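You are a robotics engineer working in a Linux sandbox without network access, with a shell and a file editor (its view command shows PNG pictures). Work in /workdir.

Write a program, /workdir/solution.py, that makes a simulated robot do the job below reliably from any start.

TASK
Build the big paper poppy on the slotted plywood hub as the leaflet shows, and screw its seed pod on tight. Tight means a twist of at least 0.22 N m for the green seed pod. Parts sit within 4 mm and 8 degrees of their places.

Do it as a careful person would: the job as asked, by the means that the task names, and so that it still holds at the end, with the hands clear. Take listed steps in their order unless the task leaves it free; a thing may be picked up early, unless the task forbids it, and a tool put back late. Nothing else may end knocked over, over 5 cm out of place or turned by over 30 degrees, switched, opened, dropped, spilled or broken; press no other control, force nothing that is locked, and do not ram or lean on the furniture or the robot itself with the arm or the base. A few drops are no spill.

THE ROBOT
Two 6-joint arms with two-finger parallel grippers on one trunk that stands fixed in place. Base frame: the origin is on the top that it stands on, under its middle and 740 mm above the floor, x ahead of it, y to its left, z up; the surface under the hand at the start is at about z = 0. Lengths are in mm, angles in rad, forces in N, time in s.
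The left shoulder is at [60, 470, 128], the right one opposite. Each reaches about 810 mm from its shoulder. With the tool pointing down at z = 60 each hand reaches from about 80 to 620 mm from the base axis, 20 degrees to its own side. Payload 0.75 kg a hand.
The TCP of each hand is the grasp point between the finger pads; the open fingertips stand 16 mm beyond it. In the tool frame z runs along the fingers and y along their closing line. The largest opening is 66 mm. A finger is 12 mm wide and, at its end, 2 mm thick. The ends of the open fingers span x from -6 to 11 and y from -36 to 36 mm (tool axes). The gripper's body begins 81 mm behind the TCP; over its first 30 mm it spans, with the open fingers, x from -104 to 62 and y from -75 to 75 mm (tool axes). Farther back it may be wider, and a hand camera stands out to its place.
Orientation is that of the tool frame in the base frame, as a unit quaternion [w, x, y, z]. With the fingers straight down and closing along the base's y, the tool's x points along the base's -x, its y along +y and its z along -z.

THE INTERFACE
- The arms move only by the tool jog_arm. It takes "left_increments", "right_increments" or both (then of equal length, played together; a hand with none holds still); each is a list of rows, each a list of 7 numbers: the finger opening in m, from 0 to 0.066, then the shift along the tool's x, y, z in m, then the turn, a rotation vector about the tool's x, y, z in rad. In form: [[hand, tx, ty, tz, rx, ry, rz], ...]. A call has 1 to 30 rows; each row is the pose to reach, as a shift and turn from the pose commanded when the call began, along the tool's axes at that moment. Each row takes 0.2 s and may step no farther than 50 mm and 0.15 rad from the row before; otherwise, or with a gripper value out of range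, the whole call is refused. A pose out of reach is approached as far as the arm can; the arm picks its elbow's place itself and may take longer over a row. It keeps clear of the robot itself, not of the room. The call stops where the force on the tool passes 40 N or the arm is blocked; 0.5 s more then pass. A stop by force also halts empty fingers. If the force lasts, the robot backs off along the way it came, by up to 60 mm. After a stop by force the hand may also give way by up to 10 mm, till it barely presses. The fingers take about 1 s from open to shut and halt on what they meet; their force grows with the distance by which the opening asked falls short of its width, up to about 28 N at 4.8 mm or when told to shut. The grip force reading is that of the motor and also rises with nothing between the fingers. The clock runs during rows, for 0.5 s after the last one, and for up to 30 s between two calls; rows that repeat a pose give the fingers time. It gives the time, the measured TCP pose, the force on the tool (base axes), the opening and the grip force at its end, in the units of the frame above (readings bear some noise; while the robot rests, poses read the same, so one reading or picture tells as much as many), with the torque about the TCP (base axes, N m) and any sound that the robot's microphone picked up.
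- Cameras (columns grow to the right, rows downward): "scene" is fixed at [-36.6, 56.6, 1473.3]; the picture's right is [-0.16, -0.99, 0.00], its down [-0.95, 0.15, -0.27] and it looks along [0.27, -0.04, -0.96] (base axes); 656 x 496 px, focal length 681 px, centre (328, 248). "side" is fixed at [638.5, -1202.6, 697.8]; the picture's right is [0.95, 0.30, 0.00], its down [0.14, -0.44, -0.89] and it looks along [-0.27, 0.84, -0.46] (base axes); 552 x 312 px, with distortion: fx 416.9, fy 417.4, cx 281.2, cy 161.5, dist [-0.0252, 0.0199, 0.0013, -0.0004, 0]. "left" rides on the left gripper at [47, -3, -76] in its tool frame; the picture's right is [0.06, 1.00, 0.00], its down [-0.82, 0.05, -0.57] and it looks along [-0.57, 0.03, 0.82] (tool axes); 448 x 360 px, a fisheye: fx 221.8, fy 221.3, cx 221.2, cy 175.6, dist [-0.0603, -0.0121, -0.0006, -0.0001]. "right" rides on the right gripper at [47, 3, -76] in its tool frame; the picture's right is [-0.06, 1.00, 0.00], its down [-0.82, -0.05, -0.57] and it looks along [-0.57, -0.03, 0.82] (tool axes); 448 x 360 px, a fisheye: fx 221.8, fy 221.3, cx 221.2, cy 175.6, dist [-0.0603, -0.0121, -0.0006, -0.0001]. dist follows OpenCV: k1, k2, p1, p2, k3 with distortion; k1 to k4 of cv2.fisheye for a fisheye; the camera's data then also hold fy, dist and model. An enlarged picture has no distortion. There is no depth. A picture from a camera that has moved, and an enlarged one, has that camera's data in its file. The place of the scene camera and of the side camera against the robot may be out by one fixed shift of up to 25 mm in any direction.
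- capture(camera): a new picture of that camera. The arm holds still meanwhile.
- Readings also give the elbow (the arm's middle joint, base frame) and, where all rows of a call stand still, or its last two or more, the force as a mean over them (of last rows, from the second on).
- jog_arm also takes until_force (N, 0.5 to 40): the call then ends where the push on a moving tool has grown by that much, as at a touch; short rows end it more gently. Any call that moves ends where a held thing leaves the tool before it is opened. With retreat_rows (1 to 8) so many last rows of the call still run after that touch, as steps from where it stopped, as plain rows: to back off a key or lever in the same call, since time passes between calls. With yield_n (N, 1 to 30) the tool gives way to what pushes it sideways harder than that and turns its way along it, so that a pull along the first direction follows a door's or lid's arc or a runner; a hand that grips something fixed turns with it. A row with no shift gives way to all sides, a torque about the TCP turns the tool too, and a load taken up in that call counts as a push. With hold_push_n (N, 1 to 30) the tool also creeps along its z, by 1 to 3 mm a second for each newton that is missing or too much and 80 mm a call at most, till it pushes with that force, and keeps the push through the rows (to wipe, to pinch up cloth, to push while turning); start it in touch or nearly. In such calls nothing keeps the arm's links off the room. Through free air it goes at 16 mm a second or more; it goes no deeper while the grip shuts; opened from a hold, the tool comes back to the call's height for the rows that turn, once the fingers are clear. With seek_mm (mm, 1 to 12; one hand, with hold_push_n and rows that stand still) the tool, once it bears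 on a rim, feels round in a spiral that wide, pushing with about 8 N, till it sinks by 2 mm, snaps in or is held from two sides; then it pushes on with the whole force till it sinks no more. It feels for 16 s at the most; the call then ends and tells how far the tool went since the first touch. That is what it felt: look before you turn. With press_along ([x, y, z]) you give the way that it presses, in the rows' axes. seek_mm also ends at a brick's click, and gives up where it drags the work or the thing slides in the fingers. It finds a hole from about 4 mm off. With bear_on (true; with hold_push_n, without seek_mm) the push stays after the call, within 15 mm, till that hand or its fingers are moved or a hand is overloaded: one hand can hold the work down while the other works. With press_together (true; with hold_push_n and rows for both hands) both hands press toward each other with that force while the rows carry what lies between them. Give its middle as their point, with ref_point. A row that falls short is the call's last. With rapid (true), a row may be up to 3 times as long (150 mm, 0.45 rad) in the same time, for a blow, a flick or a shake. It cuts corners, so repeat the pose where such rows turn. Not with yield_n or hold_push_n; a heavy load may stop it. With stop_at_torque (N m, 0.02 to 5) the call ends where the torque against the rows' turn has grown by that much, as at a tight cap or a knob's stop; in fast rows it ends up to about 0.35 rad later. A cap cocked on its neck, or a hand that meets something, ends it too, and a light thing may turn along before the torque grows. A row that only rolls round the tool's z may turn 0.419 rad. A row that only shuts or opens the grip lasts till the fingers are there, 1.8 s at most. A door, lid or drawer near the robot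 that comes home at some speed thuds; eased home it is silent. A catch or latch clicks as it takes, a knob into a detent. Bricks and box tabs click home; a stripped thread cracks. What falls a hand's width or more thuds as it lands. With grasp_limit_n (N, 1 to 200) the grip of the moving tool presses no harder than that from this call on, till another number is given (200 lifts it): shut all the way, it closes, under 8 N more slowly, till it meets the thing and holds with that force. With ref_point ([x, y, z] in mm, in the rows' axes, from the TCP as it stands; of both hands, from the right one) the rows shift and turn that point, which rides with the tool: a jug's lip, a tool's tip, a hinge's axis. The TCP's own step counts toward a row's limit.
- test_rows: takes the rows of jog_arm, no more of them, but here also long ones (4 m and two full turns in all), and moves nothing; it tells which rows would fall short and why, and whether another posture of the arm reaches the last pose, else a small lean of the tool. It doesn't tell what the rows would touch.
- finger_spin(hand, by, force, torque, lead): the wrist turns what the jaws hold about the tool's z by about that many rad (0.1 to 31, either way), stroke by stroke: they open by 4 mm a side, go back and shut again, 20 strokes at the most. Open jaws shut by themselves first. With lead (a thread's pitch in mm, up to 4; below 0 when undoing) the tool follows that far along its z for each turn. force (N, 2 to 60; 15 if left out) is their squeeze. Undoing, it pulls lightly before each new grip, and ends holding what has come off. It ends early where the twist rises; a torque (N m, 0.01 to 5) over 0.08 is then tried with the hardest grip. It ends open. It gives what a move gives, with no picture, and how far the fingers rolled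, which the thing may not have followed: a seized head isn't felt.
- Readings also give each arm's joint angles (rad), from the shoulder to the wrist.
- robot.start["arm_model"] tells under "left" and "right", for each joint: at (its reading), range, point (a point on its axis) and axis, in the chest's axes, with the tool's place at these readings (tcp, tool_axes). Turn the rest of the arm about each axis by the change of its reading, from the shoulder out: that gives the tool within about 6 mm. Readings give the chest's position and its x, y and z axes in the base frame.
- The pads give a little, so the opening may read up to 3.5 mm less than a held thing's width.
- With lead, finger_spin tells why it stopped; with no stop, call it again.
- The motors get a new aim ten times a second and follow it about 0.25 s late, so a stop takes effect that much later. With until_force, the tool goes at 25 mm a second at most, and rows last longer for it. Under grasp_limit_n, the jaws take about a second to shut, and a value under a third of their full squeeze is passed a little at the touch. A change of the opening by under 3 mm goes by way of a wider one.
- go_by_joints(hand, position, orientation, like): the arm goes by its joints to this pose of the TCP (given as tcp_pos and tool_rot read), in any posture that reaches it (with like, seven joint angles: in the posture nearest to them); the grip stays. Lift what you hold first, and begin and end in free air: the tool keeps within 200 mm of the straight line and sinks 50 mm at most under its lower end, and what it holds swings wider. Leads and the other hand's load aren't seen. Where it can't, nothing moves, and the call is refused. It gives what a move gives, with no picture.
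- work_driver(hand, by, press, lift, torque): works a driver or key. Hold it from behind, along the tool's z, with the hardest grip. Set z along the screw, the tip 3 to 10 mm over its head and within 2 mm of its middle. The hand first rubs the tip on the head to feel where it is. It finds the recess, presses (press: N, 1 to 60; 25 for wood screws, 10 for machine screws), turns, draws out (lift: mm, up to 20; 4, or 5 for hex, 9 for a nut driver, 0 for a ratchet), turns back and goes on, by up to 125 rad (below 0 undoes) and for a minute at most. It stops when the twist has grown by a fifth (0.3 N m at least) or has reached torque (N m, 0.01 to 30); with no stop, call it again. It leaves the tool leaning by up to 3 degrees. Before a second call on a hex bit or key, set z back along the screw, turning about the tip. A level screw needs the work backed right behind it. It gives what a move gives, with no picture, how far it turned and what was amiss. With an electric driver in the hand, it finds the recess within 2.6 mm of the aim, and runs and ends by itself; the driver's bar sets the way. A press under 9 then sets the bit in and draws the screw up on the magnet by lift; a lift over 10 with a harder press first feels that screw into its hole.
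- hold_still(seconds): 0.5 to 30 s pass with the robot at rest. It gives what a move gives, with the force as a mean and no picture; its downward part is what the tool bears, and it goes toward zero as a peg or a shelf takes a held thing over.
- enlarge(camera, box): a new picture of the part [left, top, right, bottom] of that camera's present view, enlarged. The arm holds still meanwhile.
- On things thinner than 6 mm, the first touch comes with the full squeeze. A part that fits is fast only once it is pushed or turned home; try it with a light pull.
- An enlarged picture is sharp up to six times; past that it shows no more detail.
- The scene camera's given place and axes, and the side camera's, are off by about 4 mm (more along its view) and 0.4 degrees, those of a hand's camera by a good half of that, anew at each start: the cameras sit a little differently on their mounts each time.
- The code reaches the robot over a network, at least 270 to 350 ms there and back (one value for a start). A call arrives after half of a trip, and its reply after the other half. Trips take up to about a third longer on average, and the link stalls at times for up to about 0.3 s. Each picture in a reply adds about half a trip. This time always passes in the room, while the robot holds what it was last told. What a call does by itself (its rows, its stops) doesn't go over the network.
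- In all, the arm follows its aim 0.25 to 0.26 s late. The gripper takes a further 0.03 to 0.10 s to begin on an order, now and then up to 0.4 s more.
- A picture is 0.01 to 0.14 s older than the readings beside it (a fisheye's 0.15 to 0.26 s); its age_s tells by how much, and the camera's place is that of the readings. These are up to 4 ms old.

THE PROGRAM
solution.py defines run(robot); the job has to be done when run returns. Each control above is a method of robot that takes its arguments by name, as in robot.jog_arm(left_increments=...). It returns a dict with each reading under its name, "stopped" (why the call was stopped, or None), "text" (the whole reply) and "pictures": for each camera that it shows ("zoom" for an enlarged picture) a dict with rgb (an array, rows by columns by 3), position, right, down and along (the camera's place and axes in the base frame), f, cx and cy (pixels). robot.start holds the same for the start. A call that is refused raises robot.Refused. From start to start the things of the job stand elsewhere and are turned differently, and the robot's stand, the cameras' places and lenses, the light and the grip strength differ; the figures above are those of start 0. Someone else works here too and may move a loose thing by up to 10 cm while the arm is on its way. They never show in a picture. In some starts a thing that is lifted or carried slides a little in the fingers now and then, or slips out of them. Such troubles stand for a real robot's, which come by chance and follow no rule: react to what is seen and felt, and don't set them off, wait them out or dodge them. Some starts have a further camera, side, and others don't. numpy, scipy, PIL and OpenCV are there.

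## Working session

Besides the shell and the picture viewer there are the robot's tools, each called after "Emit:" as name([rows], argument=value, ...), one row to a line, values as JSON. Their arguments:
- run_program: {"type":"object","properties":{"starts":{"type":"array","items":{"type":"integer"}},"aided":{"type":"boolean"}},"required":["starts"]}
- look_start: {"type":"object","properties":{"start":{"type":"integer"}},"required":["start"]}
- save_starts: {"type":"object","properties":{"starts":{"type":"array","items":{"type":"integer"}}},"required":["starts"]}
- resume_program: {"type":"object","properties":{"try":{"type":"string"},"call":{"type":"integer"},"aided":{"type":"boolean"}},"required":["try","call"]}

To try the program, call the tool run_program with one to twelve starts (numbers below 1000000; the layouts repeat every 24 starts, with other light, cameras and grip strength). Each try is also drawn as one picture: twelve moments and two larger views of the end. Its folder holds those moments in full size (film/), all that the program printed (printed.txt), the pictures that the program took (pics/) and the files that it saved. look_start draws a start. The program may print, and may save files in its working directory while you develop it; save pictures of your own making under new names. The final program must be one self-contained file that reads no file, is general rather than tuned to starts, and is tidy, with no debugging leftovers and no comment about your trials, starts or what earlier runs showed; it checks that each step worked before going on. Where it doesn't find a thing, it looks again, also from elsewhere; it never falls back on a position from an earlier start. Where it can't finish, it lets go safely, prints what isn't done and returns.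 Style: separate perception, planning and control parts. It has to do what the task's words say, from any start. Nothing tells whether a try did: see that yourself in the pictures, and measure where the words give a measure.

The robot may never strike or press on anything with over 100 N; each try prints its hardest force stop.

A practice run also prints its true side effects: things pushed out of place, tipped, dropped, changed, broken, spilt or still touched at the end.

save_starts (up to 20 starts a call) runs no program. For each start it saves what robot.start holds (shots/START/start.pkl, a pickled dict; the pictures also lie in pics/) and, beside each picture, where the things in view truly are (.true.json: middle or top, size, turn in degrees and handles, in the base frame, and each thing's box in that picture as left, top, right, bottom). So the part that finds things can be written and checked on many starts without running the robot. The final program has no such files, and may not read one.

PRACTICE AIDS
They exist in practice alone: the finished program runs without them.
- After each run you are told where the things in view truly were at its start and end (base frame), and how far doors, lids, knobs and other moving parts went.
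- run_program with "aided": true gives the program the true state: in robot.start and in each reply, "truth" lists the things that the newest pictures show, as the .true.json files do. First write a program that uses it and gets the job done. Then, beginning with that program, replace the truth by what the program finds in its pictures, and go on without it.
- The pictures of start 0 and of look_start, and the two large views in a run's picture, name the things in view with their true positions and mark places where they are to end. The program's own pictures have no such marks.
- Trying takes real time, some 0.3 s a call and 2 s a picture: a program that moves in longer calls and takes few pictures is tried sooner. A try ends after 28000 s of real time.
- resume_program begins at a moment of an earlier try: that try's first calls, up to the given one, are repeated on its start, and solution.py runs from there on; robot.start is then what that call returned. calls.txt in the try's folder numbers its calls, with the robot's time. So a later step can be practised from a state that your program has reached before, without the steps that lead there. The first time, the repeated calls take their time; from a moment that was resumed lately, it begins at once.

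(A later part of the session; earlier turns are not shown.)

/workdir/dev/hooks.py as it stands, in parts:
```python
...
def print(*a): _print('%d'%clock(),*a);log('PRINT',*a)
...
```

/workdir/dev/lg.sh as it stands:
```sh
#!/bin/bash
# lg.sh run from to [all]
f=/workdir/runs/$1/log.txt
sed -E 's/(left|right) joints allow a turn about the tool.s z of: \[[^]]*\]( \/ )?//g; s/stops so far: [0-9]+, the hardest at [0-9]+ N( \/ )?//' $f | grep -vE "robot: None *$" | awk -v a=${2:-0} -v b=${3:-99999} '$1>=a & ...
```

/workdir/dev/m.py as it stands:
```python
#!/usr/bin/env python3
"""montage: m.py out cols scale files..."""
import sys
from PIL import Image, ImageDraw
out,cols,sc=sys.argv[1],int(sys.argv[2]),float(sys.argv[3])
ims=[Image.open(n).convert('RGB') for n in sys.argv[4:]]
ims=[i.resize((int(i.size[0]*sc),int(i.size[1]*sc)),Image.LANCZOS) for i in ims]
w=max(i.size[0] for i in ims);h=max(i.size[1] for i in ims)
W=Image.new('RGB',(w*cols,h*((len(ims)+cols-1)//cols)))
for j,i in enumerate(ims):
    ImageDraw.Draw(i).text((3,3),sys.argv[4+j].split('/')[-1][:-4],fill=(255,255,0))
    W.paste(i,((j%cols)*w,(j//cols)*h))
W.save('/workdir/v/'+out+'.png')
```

```bash
cd /workdir/dev; ./lg.sh 037_start14 440 500 | cut -c1-180; echo ...; ./lg.sh 037_start14 640 925 | grep -v "STEP\|close_in\|bear_down\|offset" | cut -c1-180
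```

```text
 441   sink [ 0.1  0.8 13. ] [-0.8  0.   6.7]
 441    robot: stopped in row 3 (right hand): it sank and bears again, or is held from two sides; the commanded pose is now the measured one the right tool went since the first tou
 446   seek [0.1 0.4 1.6] [ 0.1  0.3 -0.4]
 448   bear_down [0.4 0.5 1.4] [-0.7 -0.1 10.8]
 448   let go [0.4 0.5 1.4] [-0.7 -0.1 10.8]
 452   confirm 7 (0.1 -0.1 -0.1 deg, 0.30 -0.22 0.90 mm) T[252.3 -48.4 5.6 | yaw -44.0 tilt 4.0]
 452 STEP call 254 fitted ['0', '2', '4', '6', '7']
 462 SURVEY 9 missing [] hub [236.1 -27.8 -0.4 | yaw 0.1 tilt 0.0]
 462 PLAN right small [411.5 -318.4 3.9 | yaw -21.0 tilt 41.0]->3 [216.3 -8.0 3.6 | yaw 135.1 tilt 0.0] cost 0.6 lean 12
 468   inspected [411.2 -312.6 6.8 | yaw -22.8 tilt 41.8] T[407.6 -314.1 3.3 | yaw -23.0 tilt 41.0]
 468 PLAN right small [411.2 -312.6 6.8 | yaw -22.8 tilt 41.8]->3 [216.3 -8.0 3.6 | yaw 135.1 tilt 0.0] cost 0.6 lean 12
 475   close_in [-0.2, -0.8, -0.4]
 477   sink [ 435.4 -324.3   33.2] [1.  0.3 1.6]
 479   gap 14.90 29.70
 481    robot: stopped in row 8 (right hand): the held thing left the tool; the commanded pose is now the measured one heard: thud
 484 PRINT Setback: the right arm stopped: stopped in row 8 (right hand): the held thing left the tool; the commanded pose is now the measured one.
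 486 STEP call 270 fitted ['0', '2', '4', '6', '7']
 491 SURVEY 10 missing [] hub [236.1 -27.8 -0.4 | yaw 0.1 tilt 0.0]
 491 PLAN right small [456.1 -114.2 3.9 | yaw 60.0 tilt 41.0]->None [155.3 -240.8 3.9 | yaw 160.0 tilt 41.0] cost 1.3 lean 36
 500   inspected [454.4 -114.9 3.9 | yaw 60.7 tilt 40.3] T[451.3 -116.6 3.3 | yaw 61.0 tilt 41.0]
 500 PLAN right small [454.4 -114.9 3.9 | yaw 60.7 tilt 40.3]->None [155.3 -240.8 3.9 | yaw 160.0 tilt 41.0] cost 1.2 lean 36
...
 647 SURVEY 12 missing [] hub [241.3 -25.4 -0.5 | yaw 1.0 tilt 0.0]
 647 PLAN left pod [416.1 36.1 0.0 | yaw 0.0 tilt 0.0]->None [463.4 68.9 0.0 | yaw 0.0 tilt 0.0] cost 0.5 lean 0
 656   inspected [413.6 34.5 0.9 | yaw 0.0 tilt 0.1] T[410.0 33.0 0.0 | yaw 74.0 tilt 0.0]
 656 PLAN left pod [413.6 34.5 0.9 | yaw 0.0 tilt 0.1]->None [463.4 68.9 0.0 | yaw 0.0 tilt 0.0] cost 0.5 lean 10
 666   sink [418.   36.3  25.2] [-0.5  0.2  1.5]
 668   gap 32.30 29.70
 673   grip True (0.7 -0.8 0.1 deg, 0.10 0.21 -0.13 mm) T[462.0 71.0 42.0 | yaw 74.0 tilt 0.0] [465.2 71.5 40.3 | yaw 0.6 tilt 1.0]
 673   onward (None, array([463.,  69.])) grip (0.7 -0.8 0.1 deg, 0.10 0.21 -0.13 mm)
 680   sink [468.7  70.7  24.5] [ 1.2 -1.4  0.4]
 680   let go  [ 1.2 -1.4  0.4]
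 692 SURVEY 13 missing [] hub [241.3 -25.4 -0.5 | yaw 1.0 tilt 0.0]
 692 PLAN right small [175.0 -356.9 3.9 | yaw -54.0 tilt 41.0]->None [404.7 -162.1 3.9 | yaw 20.0 tilt 41.0] cost 7.0 lean 41
 696   inspected [179.0 -349.9 4.9 | yaw -30.5 tilt 45.6] T[159.7 -369.2 11.7 | yaw -30.0 tilt 46.0]
 696 PLAN right small [179.0 -349.9 4.9 | yaw -30.5 tilt 45.6]->None [117.6 -262.8 3.9 | yaw 120.0 tilt 41.0] cost 8.2 lean 40
 708   sink [ 188.2 -371.2   33.4] [0.4 0.4 1.5]
 709   gap 18.20 28.40
 717   grip False (-0.5 -0.6 -0.1 deg, 2.36 -0.83 -0.83 mm) T[108.6 -268.7 50.4 | yaw 129.0 tilt 42.0] [115.9 -265.0 40.9 | yaw 120.7 tilt 41.7]
 722   sink [  99.4 -245.3   34.3] [ 0.4 -0.2  1.3]
 722   let go  [ 0.4 -0.2  1.3]
 735 SURVEY 14 missing [] hub [241.3 -25.4 -0.5 | yaw 1.0 tilt 0.0]
 735 PLAN right small [125.3 -248.0 3.9 | yaw 147.0 tilt 41.0]->1 [260.8 -5.3 3.5 | yaw 46.0 tilt 0.0] cost 0.9 lean 20
 745   inspected [126.1 -248.7 1.2 | yaw 145.4 tilt 40.4] T[123.8 -249.3 3.3 | yaw 146.0 tilt 41.0]
 745 PLAN right small [126.1 -248.7 1.2 | yaw 145.4 tilt 40.4]->1 [260.8 -5.3 3.5 | yaw 46.0 tilt 0.0] cost 0.9 lean 20
 753   sink [ 106.4 -233.7   30.6] [0.4 1.  1.4]
 755   gap 15.00 29.60
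 762   grip True (-0.2 -0.8 0.2 deg, -1.56 0.50 -0.08 mm) T[270.0 6.8 40.0 | yaw 47.0 tilt 2.0] [273.6 7.8 39.2 | yaw 46.4 tilt 0.6]
 779   sink [0.  0.4 8.7] [0.5 1.1 1.9]
 783   let go [-0.3  0.2 -0.2] [ 1.   0.9 13.2]
 787   confirm 1 (0.6 -0.2 0.3 deg, 0.48 0.39 0.65 mm) T[257.0 -5.3 5.6 | yaw 47.0 tilt 4.0]
 796 SURVEY 15 missing [] hub [240.5 -24.6 -0.2 | yaw 1.0 tilt 0.0]
 796 PLAN right small [532.7 -249.2 3.9 | yaw -156.0 tilt 41.0]->None [155.3 -240.8 3.9 | yaw 160.0 tilt 41.0] cost 0.9 lean 28
 803   inspected [532.0 -243.7 21.4 | yaw -150.4 tilt 61.4] T[466.7 -278.0 82.2 | yaw 29.0 tilt 142.0]
 803 PLAN right small [532.0 -243.7 21.4 | yaw -150.4 tilt 61.4]->None [155.3 -240.8 3.9 | yaw 160.0 tilt 41.0] cost 1.4 lean 44
 818   sink [ 509.4 -256.4   47.2] [-0.2  0.3  1.7]
 819   gap 0.00 23.60
 819 PRINT Setback: the fingers missed the small petal.
 829 SURVEY 16 missing [] hub [240.5 -24.6 -0.2 | yaw 1.0 tilt 0.0]
 829 PLAN right small [530.1 -244.1 23.1 | yaw -153.4 tilt 62.4]->None [155.3 -240.8 3.9 | yaw 160.0 tilt 41.0] cost 1.8 lean 44
 839   inspected [531.6 -245.4 21.1 | yaw -136.2 tilt 56.9] T[466.7 -278.0 82.2 | yaw 29.0 tilt 142.0]
 839 PLAN right small [531.6 -245.4 21.1 | yaw -136.2 tilt 56.9]->None [155.3 -240.8 3.9 | yaw 160.0 tilt 41.0] cost 1.1 lean 28
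 850 PRINT Setback: the small petal has moved.
 866 SURVEY 17 missing [] hub [240.5 -24.6 -0.2 | yaw 1.0 tilt 0.0]
 866 PLAN right small [530.2 -244.5 20.2 | yaw -138.4 tilt 55.9]->None [155.3 -240.8 3.9 | yaw 160.0 tilt 41.0] cost 1.3 lean 28
 872   inspected [530.9 -244.9 23.5 | yaw -142.8 tilt 62.9] T[466.7 -278.0 82.2 | yaw 29.0 tilt 142.0]
 872 PLAN right small [530.9 -244.9 23.5 | yaw -142.8 tilt 62.9]->None [155.3 -240.8 3.9 | yaw 160.0 tilt 41.0] cost 1.8 lean 36
 882    robot: None right hand out of reach, approached as far as the arm can: row 1 (row 1: joint 6 at its end (1 is at the shoulder); short by 19.0 mm and 0.07 rad)
 885 PRINT Setback: the right arm can't reach there.
 899 SURVEY 18 missing [] hub [240.5 -24.6 -0.2 | yaw 1.0 tilt 0.0]
 899 PLAN right small [530.4 -244.0 22.2 | yaw -151.8 tilt 62.1]->None [155.3 -240.8 3.9 | yaw 160.0 tilt 41.0] cost 1.8 lean 44
 906   inspected [531.8 -244.0 21.3 | yaw -149.8 tilt 61.5] T[466.7 -278.0 82.2 | yaw 29.0 tilt 142.0]
 906 PLAN right small [531.8 -244.0 21.3 | yaw -149.8 tilt 61.5]->None [155.3 -240.8 3.9 | yaw 160.0 tilt 41.0] cost 1.8 lean 44
 917   sink [ 509.4 -255.9   47.5] [ 0.8 -0.2  1.7]
 918   gap 0.20 23.90
 918 PRINT Setback: the fingers missed the small petal.
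 922 PRINT dev limit
```

```bash
cd /workdir/dev; for s in 3 15 16 18 19 20 21 22 23 31 34; do echo -n "$s: "; grep "pod height" ../runs/037_start$s/log.txt | sed -E 's/.*height ([-0-9.]+) \[([-0-9.]+) ([-0-9.]+) .* yaw ([-0-9.]+) tilt 0.0\] T.*/\2,\3,\4/' | python3 -c "
import sys;import numpy as np
a=np.array([[float(x) for x in l.split(',')] for l in sys.stdin]);d=np.diff(a,axis=0);print(' '.join('%.0f/%.0f'%(np.hypot(*r[:2]),r[2]) for r in d),'total',(a[-1]-a[0]).round())"; grep -E "roll 0.16" ../runs/037_start$s/log.txt | sed -E 's/.*Mz ([-0-9.]+) \[.* ([-0-9.]+) ?\] z ([0-9.]+)/\1@\2,z\3/' | tr '\n' ' '; grep -E " gap " ../runs/037_start$s/log.txt | tail -1; done; for s in 3 15; do ./lg.sh 037_start$s | grep -B4 "reach there" | grep -v "STEP\|SURVEY" | cut -c1-230; done; ./lg.sh 037_start22 85 120; ./lg.sh 037_start15 85 110 all
```

```text
3: 1/-0 1/0 1/-0 1/0 0/0 1/-0 2/1 2/2 total [1. 7. 3.]
0.53@16.3,z78.48 1152   gap 32.50 32.90
15: 1/-0 2/0 2/0 1/0 1/-0 4/-0 1/1 2/5 total [-8. 10.  5.]
0.45@15.,z77.42 1234   gap 32.50 32.60
16: 4/-2 1/-0 2/0 0/0 0/0 2/0 1/1 3/2 total [-5. 13.  2.]
0.35@13.,z74.88 0.34@15.1,z73.34 0.55@15.2,z68.37 1169   gap 32.40 32.50
18: 2/0 4/-1 4/0 2/0 1/0 1/-0 1/1 5/4 3/4 3/5 total [ -3. -21.  14.]
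0.30@13.6,z72.10 0.35@14.6,z71.12 0.31@13.6,z65.86 0.35@13.8,z74.02 0.31@14.7,z72.13 0.29@16.7,z69.77 0.27@14.9,z65.09 0.41@12.3,z73.95 1221   gap 32.80 22.80
19: 2/-1 2/-0 2/0 2/-0 1/0 1/-0 1/0 1/4 total [-6. 10.  4.]
0.19@14.,z75.08 0.45@14.7,z73.12 1214   gap 32.60 29.70
20: 1/-0 1/0 1/0 1/0 2/-0 1/0 0/1 1/3 total [2. 6. 4.]
0.33@15.5,z76.31 0.46@15.6,z74.63 1211   gap 32.50 33.20
21: 2/-0 4/0 2/0 3/-0 1/0 3/-0 2/2 1/-1 total [-8. 13.  0.]
0.55@14.3,z78.03 1171   gap 32.40 32.60
22: 1/0 2/-0 3/0 0/0 1/0 3/-0 1/0 4/3 4/3 3/1 total [-12.  17.   7.]
0.39@13.4,z77.88 0.34@16.5,z75.96 0.35@17.,z73.38 0.43@15.,z67.07 0.34@13.7,z76.18 0.37@14.9,z74.20 0.30@15.4,z67.91 0.39@12.5,z75.92 0.45@15.7,z74.05 1226   gap 32.20 28.00
23: 2/-0 3/-0 2/-0 2/-0 2/-0 1/-0 2/1 0/4 total [ 4. 11.  4.]
0.33@13.9,z75.84 0.50@17.,z74.24 1227   gap 32.50 31.10
31: 3/-2 1/-0 1/-0 1/0 3/0 1/-0 2/1 4/-1 total [-6. 13. -3.]
0.47@15.6,z77.50 1076   gap 32.40 33.00
34: 1/0 0/0 1/0 1/-0 1/-0 3/0 1/1 0/2 total [-0.  6.  3.]
0.44@14.4,z75.37 1168   gap 32.70 33.10
 592   inspected [227.8 -625.5 3.4 | yaw 107.9 tilt 41.0] T[230.9 -623.3 3.3 | yaw 108.0 tilt 41.0]
 592 PLAN right small [227.8 -625.5 3.4 | yaw 107.9 tilt 41.0]->3 [169.2 28.7 5.2 | yaw -170.9 tilt 0.0] cost 1.3 lean 20
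 601   close_in [0.7, 0.1, -0.3]
 601    robot: None right hand out of reach, approached as far as the arm can: row 4 (row 4: the arm would meet the robot's body; short by 3.0 mm and 0.0 rad)
 604 PRINT Setback: the right arm can't reach there.
--
 710   inspected [227.5 -625.6 3.5 | yaw 108.0 tilt 41.2] T[230.9 -623.3 3.3 | yaw 108.0 tilt 41.0]
 710 PLAN right small [227.5 -625.6 3.5 | yaw 108.0 tilt 41.2]->3 [169.4 30.6 5.1 | yaw -170.2 tilt 0.0] cost 2.0 lean 20
 719   close_in [0.5, 0.3, -0.4]
 719    robot: None right hand out of reach, approached as far as the arm can: row 4 (row 4: the arm would meet the robot's body; short by 3.0 mm and 0.0 rad)
 721 PRINT Setback: the right arm can't reach there.
--
 732 PLAN right small [228.4 -625.3 2.9 | yaw 107.9 tilt 41.5]->3 [169.4 30.6 5.1 | yaw -170.2 tilt 0.0] cost 2.7 lean 12
 738   inspected [227.9 -625.2 4.0 | yaw 109.0 tilt 41.0] T[230.9 -623.3 3.3 | yaw 108.0 tilt 41.0]
 738 PLAN right small [227.9 -625.2 4.0 | yaw 109.0 tilt 41.0]->3 [169.4 30.6 5.1 | yaw -170.2 tilt 0.0] cost 2.5 lean 12
 746    robot: None right hand out of reach, approached as far as the arm can: row 6 (row 6: the arm would meet the robot's body; short by 5.0 mm and 0.0 rad)
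 749 PRINT Setback: the right arm can't reach there.
 134   inspected [83.3 25.0 0.7 | yaw -0.0 tilt 0.0] T[79.0 25.0 0.0 | yaw -167.0 tilt 0.0]
 134 PLAN right ring [83.3 25.0 0.7 | yaw -0.0 tilt 0.0]->None [57.9 -128.0 0.0 | yaw 0.0 tilt 0.0] cost 0.2 lean 0
 152   close_in [1.0, -3.3, -4.0] [-1.4, 0.7, 2.6] [0.8, -0.8, -0.8]
 152    robot: None right hand out of reach, approached as far as the arm can: row 3 (row 3: the arm would meet the robot's body; short by 5.0 mm and 0.0 rad)
 154 PRINT Setback: the right arm can't reach there.
  92 STEP call 37 fitted []
  92 SURVEY 2 missing [] hub [318.2 0.9 0.0 | yaw 0.4 tilt 0.0]
  92 PLAN left ring [297.9 124.2 0.0 | yaw 0.0 tilt 0.0]->None [77.2 147.7 0.0 | yaw 0.0 tilt 0.0] cost 0.1 lean 0
 108   inspected [297.9 123.0 2.3 | yaw -0.0 tilt 0.0] T[295.0 121.0 0.0 | yaw 100.0 tilt 0.0]
 108 PLAN left ring [297.9 123.0 2.3 | yaw -0.0 tilt 0.0]->None [77.2 147.7 0.0 | yaw 0.0 tilt 0.0] cost 0.1 lean 0
 115   close_in [0.2, 0.6, -1.1]
 117   sink [302.1 124.2  20.1] [ 0.5 -1.3  1.1]
 118   gap 0.10 20.40
 118 PRINT Setback: the fingers missed the stamen ring.
  90 STEP call 37 fitted []
  90 SURVEY 2 missing [] hub [340.7 39.2 0.0 | yaw -0.2 tilt 0.0]
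  90 PLAN right ring [177.7 -2.0 0.0 | yaw 0.0 tilt 0.0]->None [57.9 -128.0 0.0 | yaw 0.0 tilt 0.0] cost 0.2 lean 0
 105     f010_sight_loose sh0.98/95 [177.8 0.3 1.8 | yaw 0.0 tilt 0.0] d (0.0 0.0 0.0 deg, 0.09 0.31 1.83 mm)
 105   inspected [177.8 0.3 1.8 | yaw 0.0 tilt 0.0] T[174.0 -1.0 0.0 | yaw -169.0 tilt 0.0]
 105 PLAN right ring [177.8 0.3 1.8 | yaw 0.0 tilt 0.0]->None [57.9 -128.0 0.0 | yaw 0.0 tilt 0.0] cost 0.2 lean 0
 108     f011_pick_up sh0.05/5 [177.6 1.9 1.9 | yaw 0.0 tilt 0.0] d (-0.0 0.0 0.0 deg, -0.27 1.59 0.11 mm)
 108     f013_sight_loose sh0.77/63 [135.9 11.3 -0.7 | yaw -0.0 tilt 0.0] d (-0.0 0.0 -0.0 deg, 0.69 0.77 -0.66 mm)
 108 PRINT Setback: the stamen ring has moved.
```

```bash
cd /workdir/dev; R=../runs/037_start14; ./lg.sh 037_start14 800 820 all | grep " f[0-9]"| cut -c1-100; ./lg.sh 037_start15 130 150 all | grep " f[0-9]" | cut -c1-100; A=$(./lg.sh 037_start14 800 820 all | grep -o "f[0-9][0-9][0-9]_[a-z_]*"); set -- $A; B=$(./lg.sh 037_start15 130 150 all | grep -o "f[0-9][0-9][0-9]_[a-z_]*" | head -1); python3 m.py out 3 0.8 $R/$1.jpg $R/${@: -1}.jpg ../runs/037_start15/$B.jpg; cat src/20_vision.py
```

```text
 803     f132_sight_loose sh0.78/93 [532.0 -243.7 21.4 | yaw -150.4 tilt 61.4] d (1.3 2.6 1.0 deg, -
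 803     f133_sight_loose sh0.62/75 [533.4 -242.2 2.1 | yaw -152.9 tilt 47.6] d (-1.3 6.4 -0.8 deg, 
 803     f134_sight_loose sh0.62/75 [533.4 -242.1 1.8 | yaw -152.8 tilt 47.4] d (-1.3 6.2 -0.7 deg, 
 806     f135_pick_up sh0.78/69 [530.1 -244.1 23.1 | yaw -153.4 tilt 62.4] d (-1.5 1.0 -1.4 deg, -0.
 134     f015_sight_loose sh0.79/96 [83.3 25.0 0.7 | yaw -0.0 tilt 0.0] d (0.0 -0.0 0.0 deg, -0.27 -
 144     f016_pick_up sh0.74/77 [83.5 25.6 -1.2 | yaw -0.0 tilt 0.0] d (0.0 -0.0 -0.0 deg, 0.24 0.61
 144     f018_sight_loose sh0.74/77 [83.5 25.6 -1.2 | yaw -0.0 tilt 0.0] d (0.0 -0.0 0.0 deg, 0.24 0

# ======================================================================================
# Perception: pictures, outlines of the parts, finding them, and the rig's calibration
# ======================================================================================

def camera_pose(picture):
    left, _, right = np.linalg.svd(np.c_[picture["right"], picture["down"], picture["along"]])
    return frame(left @ right, picture["position"])


class View:
    """A picture with the best estimate of its camera's pose; a hand's also has the arm's angles and tool."""

    def __init__(self, picture, pose, gains, angles=None, tool=None):
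        self.rgb = cv2.GaussianBlur(np.asarray(picture["rgb"], np.float32), (0, 0), 0.6) * gains
        self.size = np.array(self.rgb.shape[1::-1])
        self.focal = np.array([picture["f"], picture.get("fy", picture["f"])], float)
        self.centre = np.array([picture["cx"], picture["cy"]], float) - 0.5
        self.fisheye = np.array(picture["dist"], float) if picture.get("model") == "fisheye" else None
        self.pose, self.angles, self.tool, self.glare = pose, angles, tool, 248 * gains[0]
        self.covered = np.full(self.rgb.shape[:2], self.fisheye is not None, np.uint8)
        cv2.circle(self.covered, tuple(map(int, self.centre)), int(0.98 * self.focal[0]), 0, -1)

    def project(self, points):
        local = (np.asarray(points, float) - self.pose[:3, 3]) @ self.pose[:3, :3]
        if self.fisheye is None:
            return self.centre + self.focal * local[..., :2] / np.maximum(local[..., 2:], 1.0)
        radius = np.maximum(np.linalg.norm(local[..., :2], axis=-1, keepdims=True), 1e-9)
        angle = np.minimum(np.arctan2(radius, local[..., 2:]), 1.6)
        bent = angle * (1 + sum(k * angle ** (2 * n + 2) for n, k in enumerate(self.fisheye)))
        return self.centre + self.focal * local[..., :2] * bent / radius

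    def scale(self, point):
        """Pixels per mm at a point."""
        return self.focal[0] / np.linalg.norm(point - self.pose[:3, 3])

    def colours(self, pixels, image=None):
        pixels = np.asarray(pixels, np.float32)
        return cv2.remap(self.rgb if image is None else image, pixels[..., 0], pixels[..., 1],
                         cv2.INTER_LINEAR, borderMode=cv2.BORDER_REPLICATE)

    def shows(self, pixels, covered=None):
        inside = ((pixels >= 2) & (pixels <= self.size - 3)).all(-1)
        at = np.clip(np.rint(pixels), 0, self.size - 1).astype(int)
        return inside & ((self.covered if covered is None else covered)[at[..., 1], at[..., 0]] == 0)

    def paint(self, mask, points, convex=True, grow=0):
        """Fill the projected outline of some points into a mask."""
        pixels = np.clip(np.rint(self.project(points)), -8000, 8000).astype(np.int32)
        polygon = cv2.convexHull(pixels) if convex else pixels
        cv2.fillPoly(mask, [polygon], 1)
        if grow >= 1:
            cv2.polylines(mask, [polygon], True, 1, int(2 * grow) + 1)
        return mask

    def cover(self, points, convex=True, margin=1.0):
        """Note that something stands in the way here."""
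        self.paint(self.covered, points, convex, margin * self.scale(np.mean(points, 0)))


# An outline is a set of marks on a part's edges. Each has a place, the edge's direction, a direction
# into the part, the feature that is higher inside than outside, and how exactly the shape is known.
Marks = namedtuple("Marks", "points along inward feature spread")
Fit = namedtuple("Fit", "pose share count firmness")
DARK, RED, WOOD, LIGHT, GREEN = range(5)


def features(rgb):
    red, green, blue = rgb[..., 0], rgb[..., 1], rgb[..., 2]
    return np.stack([-np.maximum(red, green), red - green, red - blue, (red + green + blue) / 3,
                     np.clip(np.minimum(green - blue, 1.5 * green - 1.25 * red), 0, None)], -1)


def marks(points, along, inward, feature, spread, keep=slice(None)):
    count = len(points)
    whole = (points, np.broadcast_to(along, (count, 3)), np.broadcast_to(inward, (count, 3)),
             np.broadcast_to(feature, count), np.broadcast_to(spread, count))
    return Marks(*(column[keep] for column in whole))


def joined(parts):
    return Marks(*(np.concatenate(column) for column in zip(*parts)))


def placed(pose, mark):
    return mark._replace(points=carry(pose, mark.points), along=mark.along @ pose[:3, :3].T, inward=mark.inward @ pose[:3, :3].T)


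def circle_marks(radius, height, feature, spread, count=48, hole=False, keep=None):
    points = circle(radius, height, count)
    outward = circle(1.0, 0.0, count)
    return marks(points, np.cross(UP, outward), outward if hole else -outward, feature, spread,
                 slice(None) if keep is None else keep(points, outward))


def inside_polygon(points, polygon):
    a, b = polygon[:, None], np.roll(polygon, 1, 0)[:, None]
    spans = (a[..., 1] > points[:, 1]) != (b[..., 1] > points[:, 1])
    crossing = a[..., 0] + (points[:, 1] - a[..., 1]) * (b[..., 0] - a[..., 0]) / (b[..., 1] - a[..., 1] + 1e-12)
    return (spans & (points[:, 0] < crossing)).sum(0) % 2 == 1


def seen_from(eye, points):
    """Points as an eye sees them that looks at the frame's origin."""
    ahead = unit(-eye)
    right = unit(np.cross(ahead, (0.13, 0.99, 0.05) if abs(ahead[1]) < 0.8 else (0.99, 0.13, 0.05)))
    rays = points - eye
    return np.c_[rays @ right, rays @ np.cross(ahead, right)] / np.maximum(rays @ ahead, 1.0)[:, None]


def peg_marks(eye):
    """The silhouette of the peg, a box with rounded edges."""
    middle, half = np.array([0, 0, PEG_HEIGHT / 2]), np.r_[PEG_HALF, PEG_HEIGHT / 2] - PEG_BEVEL
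    axes, parts = np.eye(3), []
    for run, one, two in ((0, 1, 2), (1, 0, 2), (2, 0, 1)):
        for first, second in ((1, 1), (1, -1), (-1, 1), (-1, -1)):
            foot = middle + first * half[one] * axes[one] + second * half[two] * axes[two]
            if (first * (eye - foot)[one] > 0) != (second * (eye - foot)[two] > 0):
                outward = unit(np.cross(axes[run], eye - foot))
                outward *= np.sign(outward @ (first * axes[one] + second * axes[two]))
                steps = np.linspace(-0.88, 0.88, int(half[run] * 1.2)) * half[run]
                parts.append(marks(foot + PEG_BEVEL * outward + np.outer(steps, axes[run]),
                                   axes[run], -outward, DARK, 0.08))
    return joined(parts)


def petal_outline(kind):
    blade = BLADES[kind]
    along = np.r_[np.linspace(0.05, 0.19, 6), np.linspace(0.32, 0.97, 18)]
    edge, run = blade.side(along), unit(blade.side(along, 1))
    inward = unit((blade.spine(along) - edge) * (1.6, 1, 1.6))
    sides = [marks(edge * flip, run * flip, inward * flip, np.where(along < 0.25, DARK, RED), 0.45)
             for flip in ((1, 1, 1), (1, -1, 1))]
    across = np.linspace(0.03, 0.97, 24)
    rim = marks(blade.rim(across), unit(blade.rim(across, 1)), unit(blade.root - blade.rim(across)), RED, 2.0)
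    paper = joined(sides + [rim])

    def outline(eye):
        peg = peg_marks(eye)
        corners = cv2.convexHull(seen_from(eye, PEG_CORNERS * (1.2, 1.15, 1)).astype(np.float32))[:, 0]
        clear_peg = ~inside_polygon(seen_from(eye, peg.points - peg.inward), seen_from(eye, blade.border))
        clear_paper = ~inside_polygon(seen_from(eye, paper.points), corners)
        return joined([marks(*peg, clear_peg), marks(*paper, clear_paper)])
    return outline


def slot_marks(slot):
    steps, parts = np.linspace(-0.8, 0.8, 7), []
    for run, across in ((0, 1), (1, 0)):
        for sign in (1, -1):
            points = np.full((len(steps), 3), HUB_TOP - SLOT_FLOOR)
            points[:, run], points[:, across] = steps * SLOT_HALF[run], sign * SLOT_HALF[across]
            parts.append(marks(carry(slot, points), slot[:3, run], -sign * slot[:3, across], DARK, 0.06))
    return joined(parts)


def silhouette(eye, profile, feature, spread, count=72):
    """The outer edge of a round body, given by the radii at some heights."""
    rings = joined([circle_marks(radius, height, feature, spread, count) for radius, height in profile])
    return marks(*rings, cv2.convexHull(seen_from(eye, rings.points).astype(np.float32) * 1000, returnPoints=False)[:, 0])


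def unhidden(eye, mark, fitted, own=None):
    """The marks, in the hub's frame, that neither the hub's post nor what is fitted to it stands in front of."""
    bodies = [(drum(BOSS_RADIUS, HUB_TOP, BOSS_TOP), True), (drum(STUD_RADIUS, BOSS_TOP, STUD_TOP, 12), True)] * (own not in ("ring", "pod", "post"))
    for place in set(fitted) - {own}:
        kind, pose = RESTING[place]
        if kind in BLADES and own not in ("ring", "pod", "post"):
            bodies += [(carry(pose, PEG_CORNERS.clip((-9, -9, HUB_TOP - SLOT_FLOOR), 99)), True)]
            bodies += [(carry(pose, BLADES[kind].border * (1, 1.08, 1)), False)] * (kind == "small" or own not in SLOTS_FOR["small"])
        elif kind not in BLADES and own != "pod" and (kind, own) != ("ring", "post"):
            bodies += [(carry(pose, drum(RING_RADIUS + 2, 0, RING_TOP) if kind == "ring" else drum(POD_RADIUS, 0, POD_TOP)), True)]
    beside, hidden = seen_from(eye, mark.points - 0.7 * mark.inward), np.zeros(len(mark.points), bool)
    for points, convex in bodies:
        polygon = seen_from(eye, points)
        hidden |= inside_polygon(beside, cv2.convexHull(polygon.astype(np.float32))[:, 0] if convex else polygon)
    return marks(*mark, ~hidden)


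def flower_outline(fitted):
    """The hub's slots and rim, and the pegs that stand in it."""
    slots = joined([slot_marks(slot) for slot in SLOTS])

    def outline(eye):
        def faces_eye(points, outward):
            return ((eye - points) * outward).sum(1) > 0
        rim = [circle_marks(HUB_RADIUS, HUB_TOP, WOOD, 0.25, 90, keep=lambda *ring: ~faces_eye(*ring)),
               circle_marks(HUB_RADIUS, 0.2, WOOD, 0.4, 90, keep=faces_eye)]
        parts = [unhidden(eye, joined([slots] + rim), fitted)]
        for slot in set(fitted) & set(range(8)):
            petal = fitted_outline(slot, fitted)(carry(inverse(RESTING[slot][1]), eye))
            peg = marks(*petal._replace(spread=petal.spread + 0.35), np.abs(petal.points[:, :2]).max(1) < PEG_HALF[1] + 0.1)
            parts.append(placed(RESTING[slot][1], peg))
        return joined(parts)
    return outline


def resting_outline(kind, pose):
    """What shows of a part at rest in some pose: an upright petal has its foot in a socket or a slot."""
    def outline(eye):
        mark = OUTLINES[kind](eye)
        return marks(*mark, mark.points[:, 2] > HUB_TOP - SLOT_FLOOR + 1) if stands(kind, pose) else mark
    return outline


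def fitted_outline(place, fitted):
    """What shows of a part in its place on the flower, in the part's own frame."""
    kind, pose = RESTING[place]

    def outline(eye):
        mark = placed(pose, resting_outline(kind, pose)(eye))
        return placed(inverse(pose), unhidden(carry(pose, eye), mark, fitted, place))
    return outline


def ring_outline(eye):
    def near_side(points, outward):
        return (unit((eye - points) * (1, 1, 0)) * outward).sum(1) * np.linalg.norm(eye[:2]) > 0.2 * eye[2]
    return joined([circle_marks(RING_HOLE, RING_TOP, LIGHT, 0.1, 32, hole=True),
                   circle_marks(RING_CORE, RING_TOP, LIGHT, 0.15, 64),
                   circle_marks(RING_RADIUS, 0.0, DARK, 0.2, 90, keep=near_side)])


def pod_outline(eye):
    return silhouette(eye, POD_PROFILE, GREEN, 0.25)


def fingertip_outline(opening):
    front, back, outer, inner = np.array([(8.4, 0, 16), (-1.9, 0, 16), (12.0, 10, -4), (-8.7, 1.8, -4)]) + (0, opening / 2, 0)
    parts = [marks((first + np.outer(np.linspace(0.12, 0.9, count), last - first)) * flip,
                   unit(last - first) * flip, np.multiply(inward, flip), DARK, 0.15)
             for first, last, count, inward in ((front, outer, 12, (-1, 0, -0.3)), (front, back, 4, (0, 1, -0.3)),
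                                                (back, inner, 12, (0, 1, 0)))
             for flip in ((1, 1, 1), (1, -1, 1))]
    return lambda eye: joined(parts)


OUTLINES = {"large": petal_outline("large"), "small": petal_outline("small"), "ring": ring_outline, "pod": pod_outline}


def edges_near(view, pose, outline, reach):
    """Look along each mark's normal, up to reach mm either way, for the edge that belongs to it.

    Gives, for the marks in view, the edge's offset and the mark's spread in pixels, whether an edge
    was found at all, and how the offset changes with a nudge of the pose.
    """
    every = outline(carry(inverse(pose), view.pose[:3, 3]))
    mark = marks(*every, view.shows(view.project(carry(pose, every.points))))
    if len(mark.points) < 8:
        return None
    places = carry(pose, mark.points)
    pixels = view.project(places)
    slopes = np.stack([view.project(places + 0.1 * pose[:3, axis]) - pixels for axis in range(3)], -1) * 10
    along = unit(np.einsum("nij,nj->ni", slopes, mark.along))
    normal = along[:, ::-1] * (1, -1)
    normal *= np.where(np.einsum("ni,nij,nj->n", normal, slopes, mark.inward) > 0, -1, 1)[:, None]
    pull = np.einsum("ni,nij->nj", normal, slopes)
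    scale = np.linalg.norm(pull, axis=1)
    spread = np.hypot(0.3, mark.spread * scale)
    step = np.maximum(np.maximum(reach * scale, 2.2 * spread), 3.0) / 12
    width = np.maximum(step, 0.8)
    offsets = np.arange(-12, 13) * step[:, None]
    drop = 0
    for aside in (-1.0, 0.0, 1.0):
        line = (pixels + aside * width[:, None] * along)[:, None] + offsets[..., None] * normal[:, None]
        gap = (width[:, None] * normal)[:, None]
        change = features(view.colours(line - gap)) - features(view.colours(line + gap))
        drop = drop + np.take_along_axis(change, mark.feature[:, None, None], 2)[..., 0] / 3
    best = (drop * np.exp(-0.5 * (np.arange(-12, 13) / 11) ** 2))[:, 1:-1].argmax(1) + 1
    rows = np.arange(len(best))
    before, peak, after = drop[rows, best - 1], drop[rows, best], drop[rows, best + 1]
    fine = np.clip(0.5 * (after - before) / np.maximum(2 * peak - before - after, 1e-3), -1, 1)
    found = peak > np.where(mark.feature == LIGHT, 3.0, 7.0)
    return (best - 12 + fine) * step, spread, found, np.c_[np.cross(mark.points, pull), pull], scale


def align(view, outline, pose, doubt, reaches, anchor=None):
    """Pull an outline onto a picture's edges.

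    doubt gives how far the true pose may lie from anchor: three turns and three shifts in the part's
    own axes, or the matrix that weighs them.
    """
    anchor = pose if anchor is None else anchor
    prior = np.diag(1 / np.square(doubt)) if np.ndim(doubt) == 1 else doubt
    for reach in reaches:
        edges = edges_near(view, pose, outline, reach)
        if edges is None:
            return Fit(pose, 0.0, 0, prior)
        offset, spread, found, rates, scale = edges
        loose = np.hypot(spread, max(reach - reaches[-1], 0) * scale / 3)
        drift, step = difference(anchor, pose), np.zeros(6)
        for softness in (3.0, 2.0, 1.5, 1.5):
            weight = found / (1 + ((offset - rates @ step) / (softness * loose)) ** 2) ** 2 / loose ** 2
            firmness = rates.T @ (rates * weight[:, None]) + prior
            step = np.linalg.solve(firmness, rates.T @ (weight * offset) - prior @ drift)
        pose = pose @ nudge(step)
    agrees = found & (np.abs(offset - rates @ step) < 2.2 * spread)
    return Fit(pose, float(agrees.mean()), int(agrees.sum()), firmness)
```

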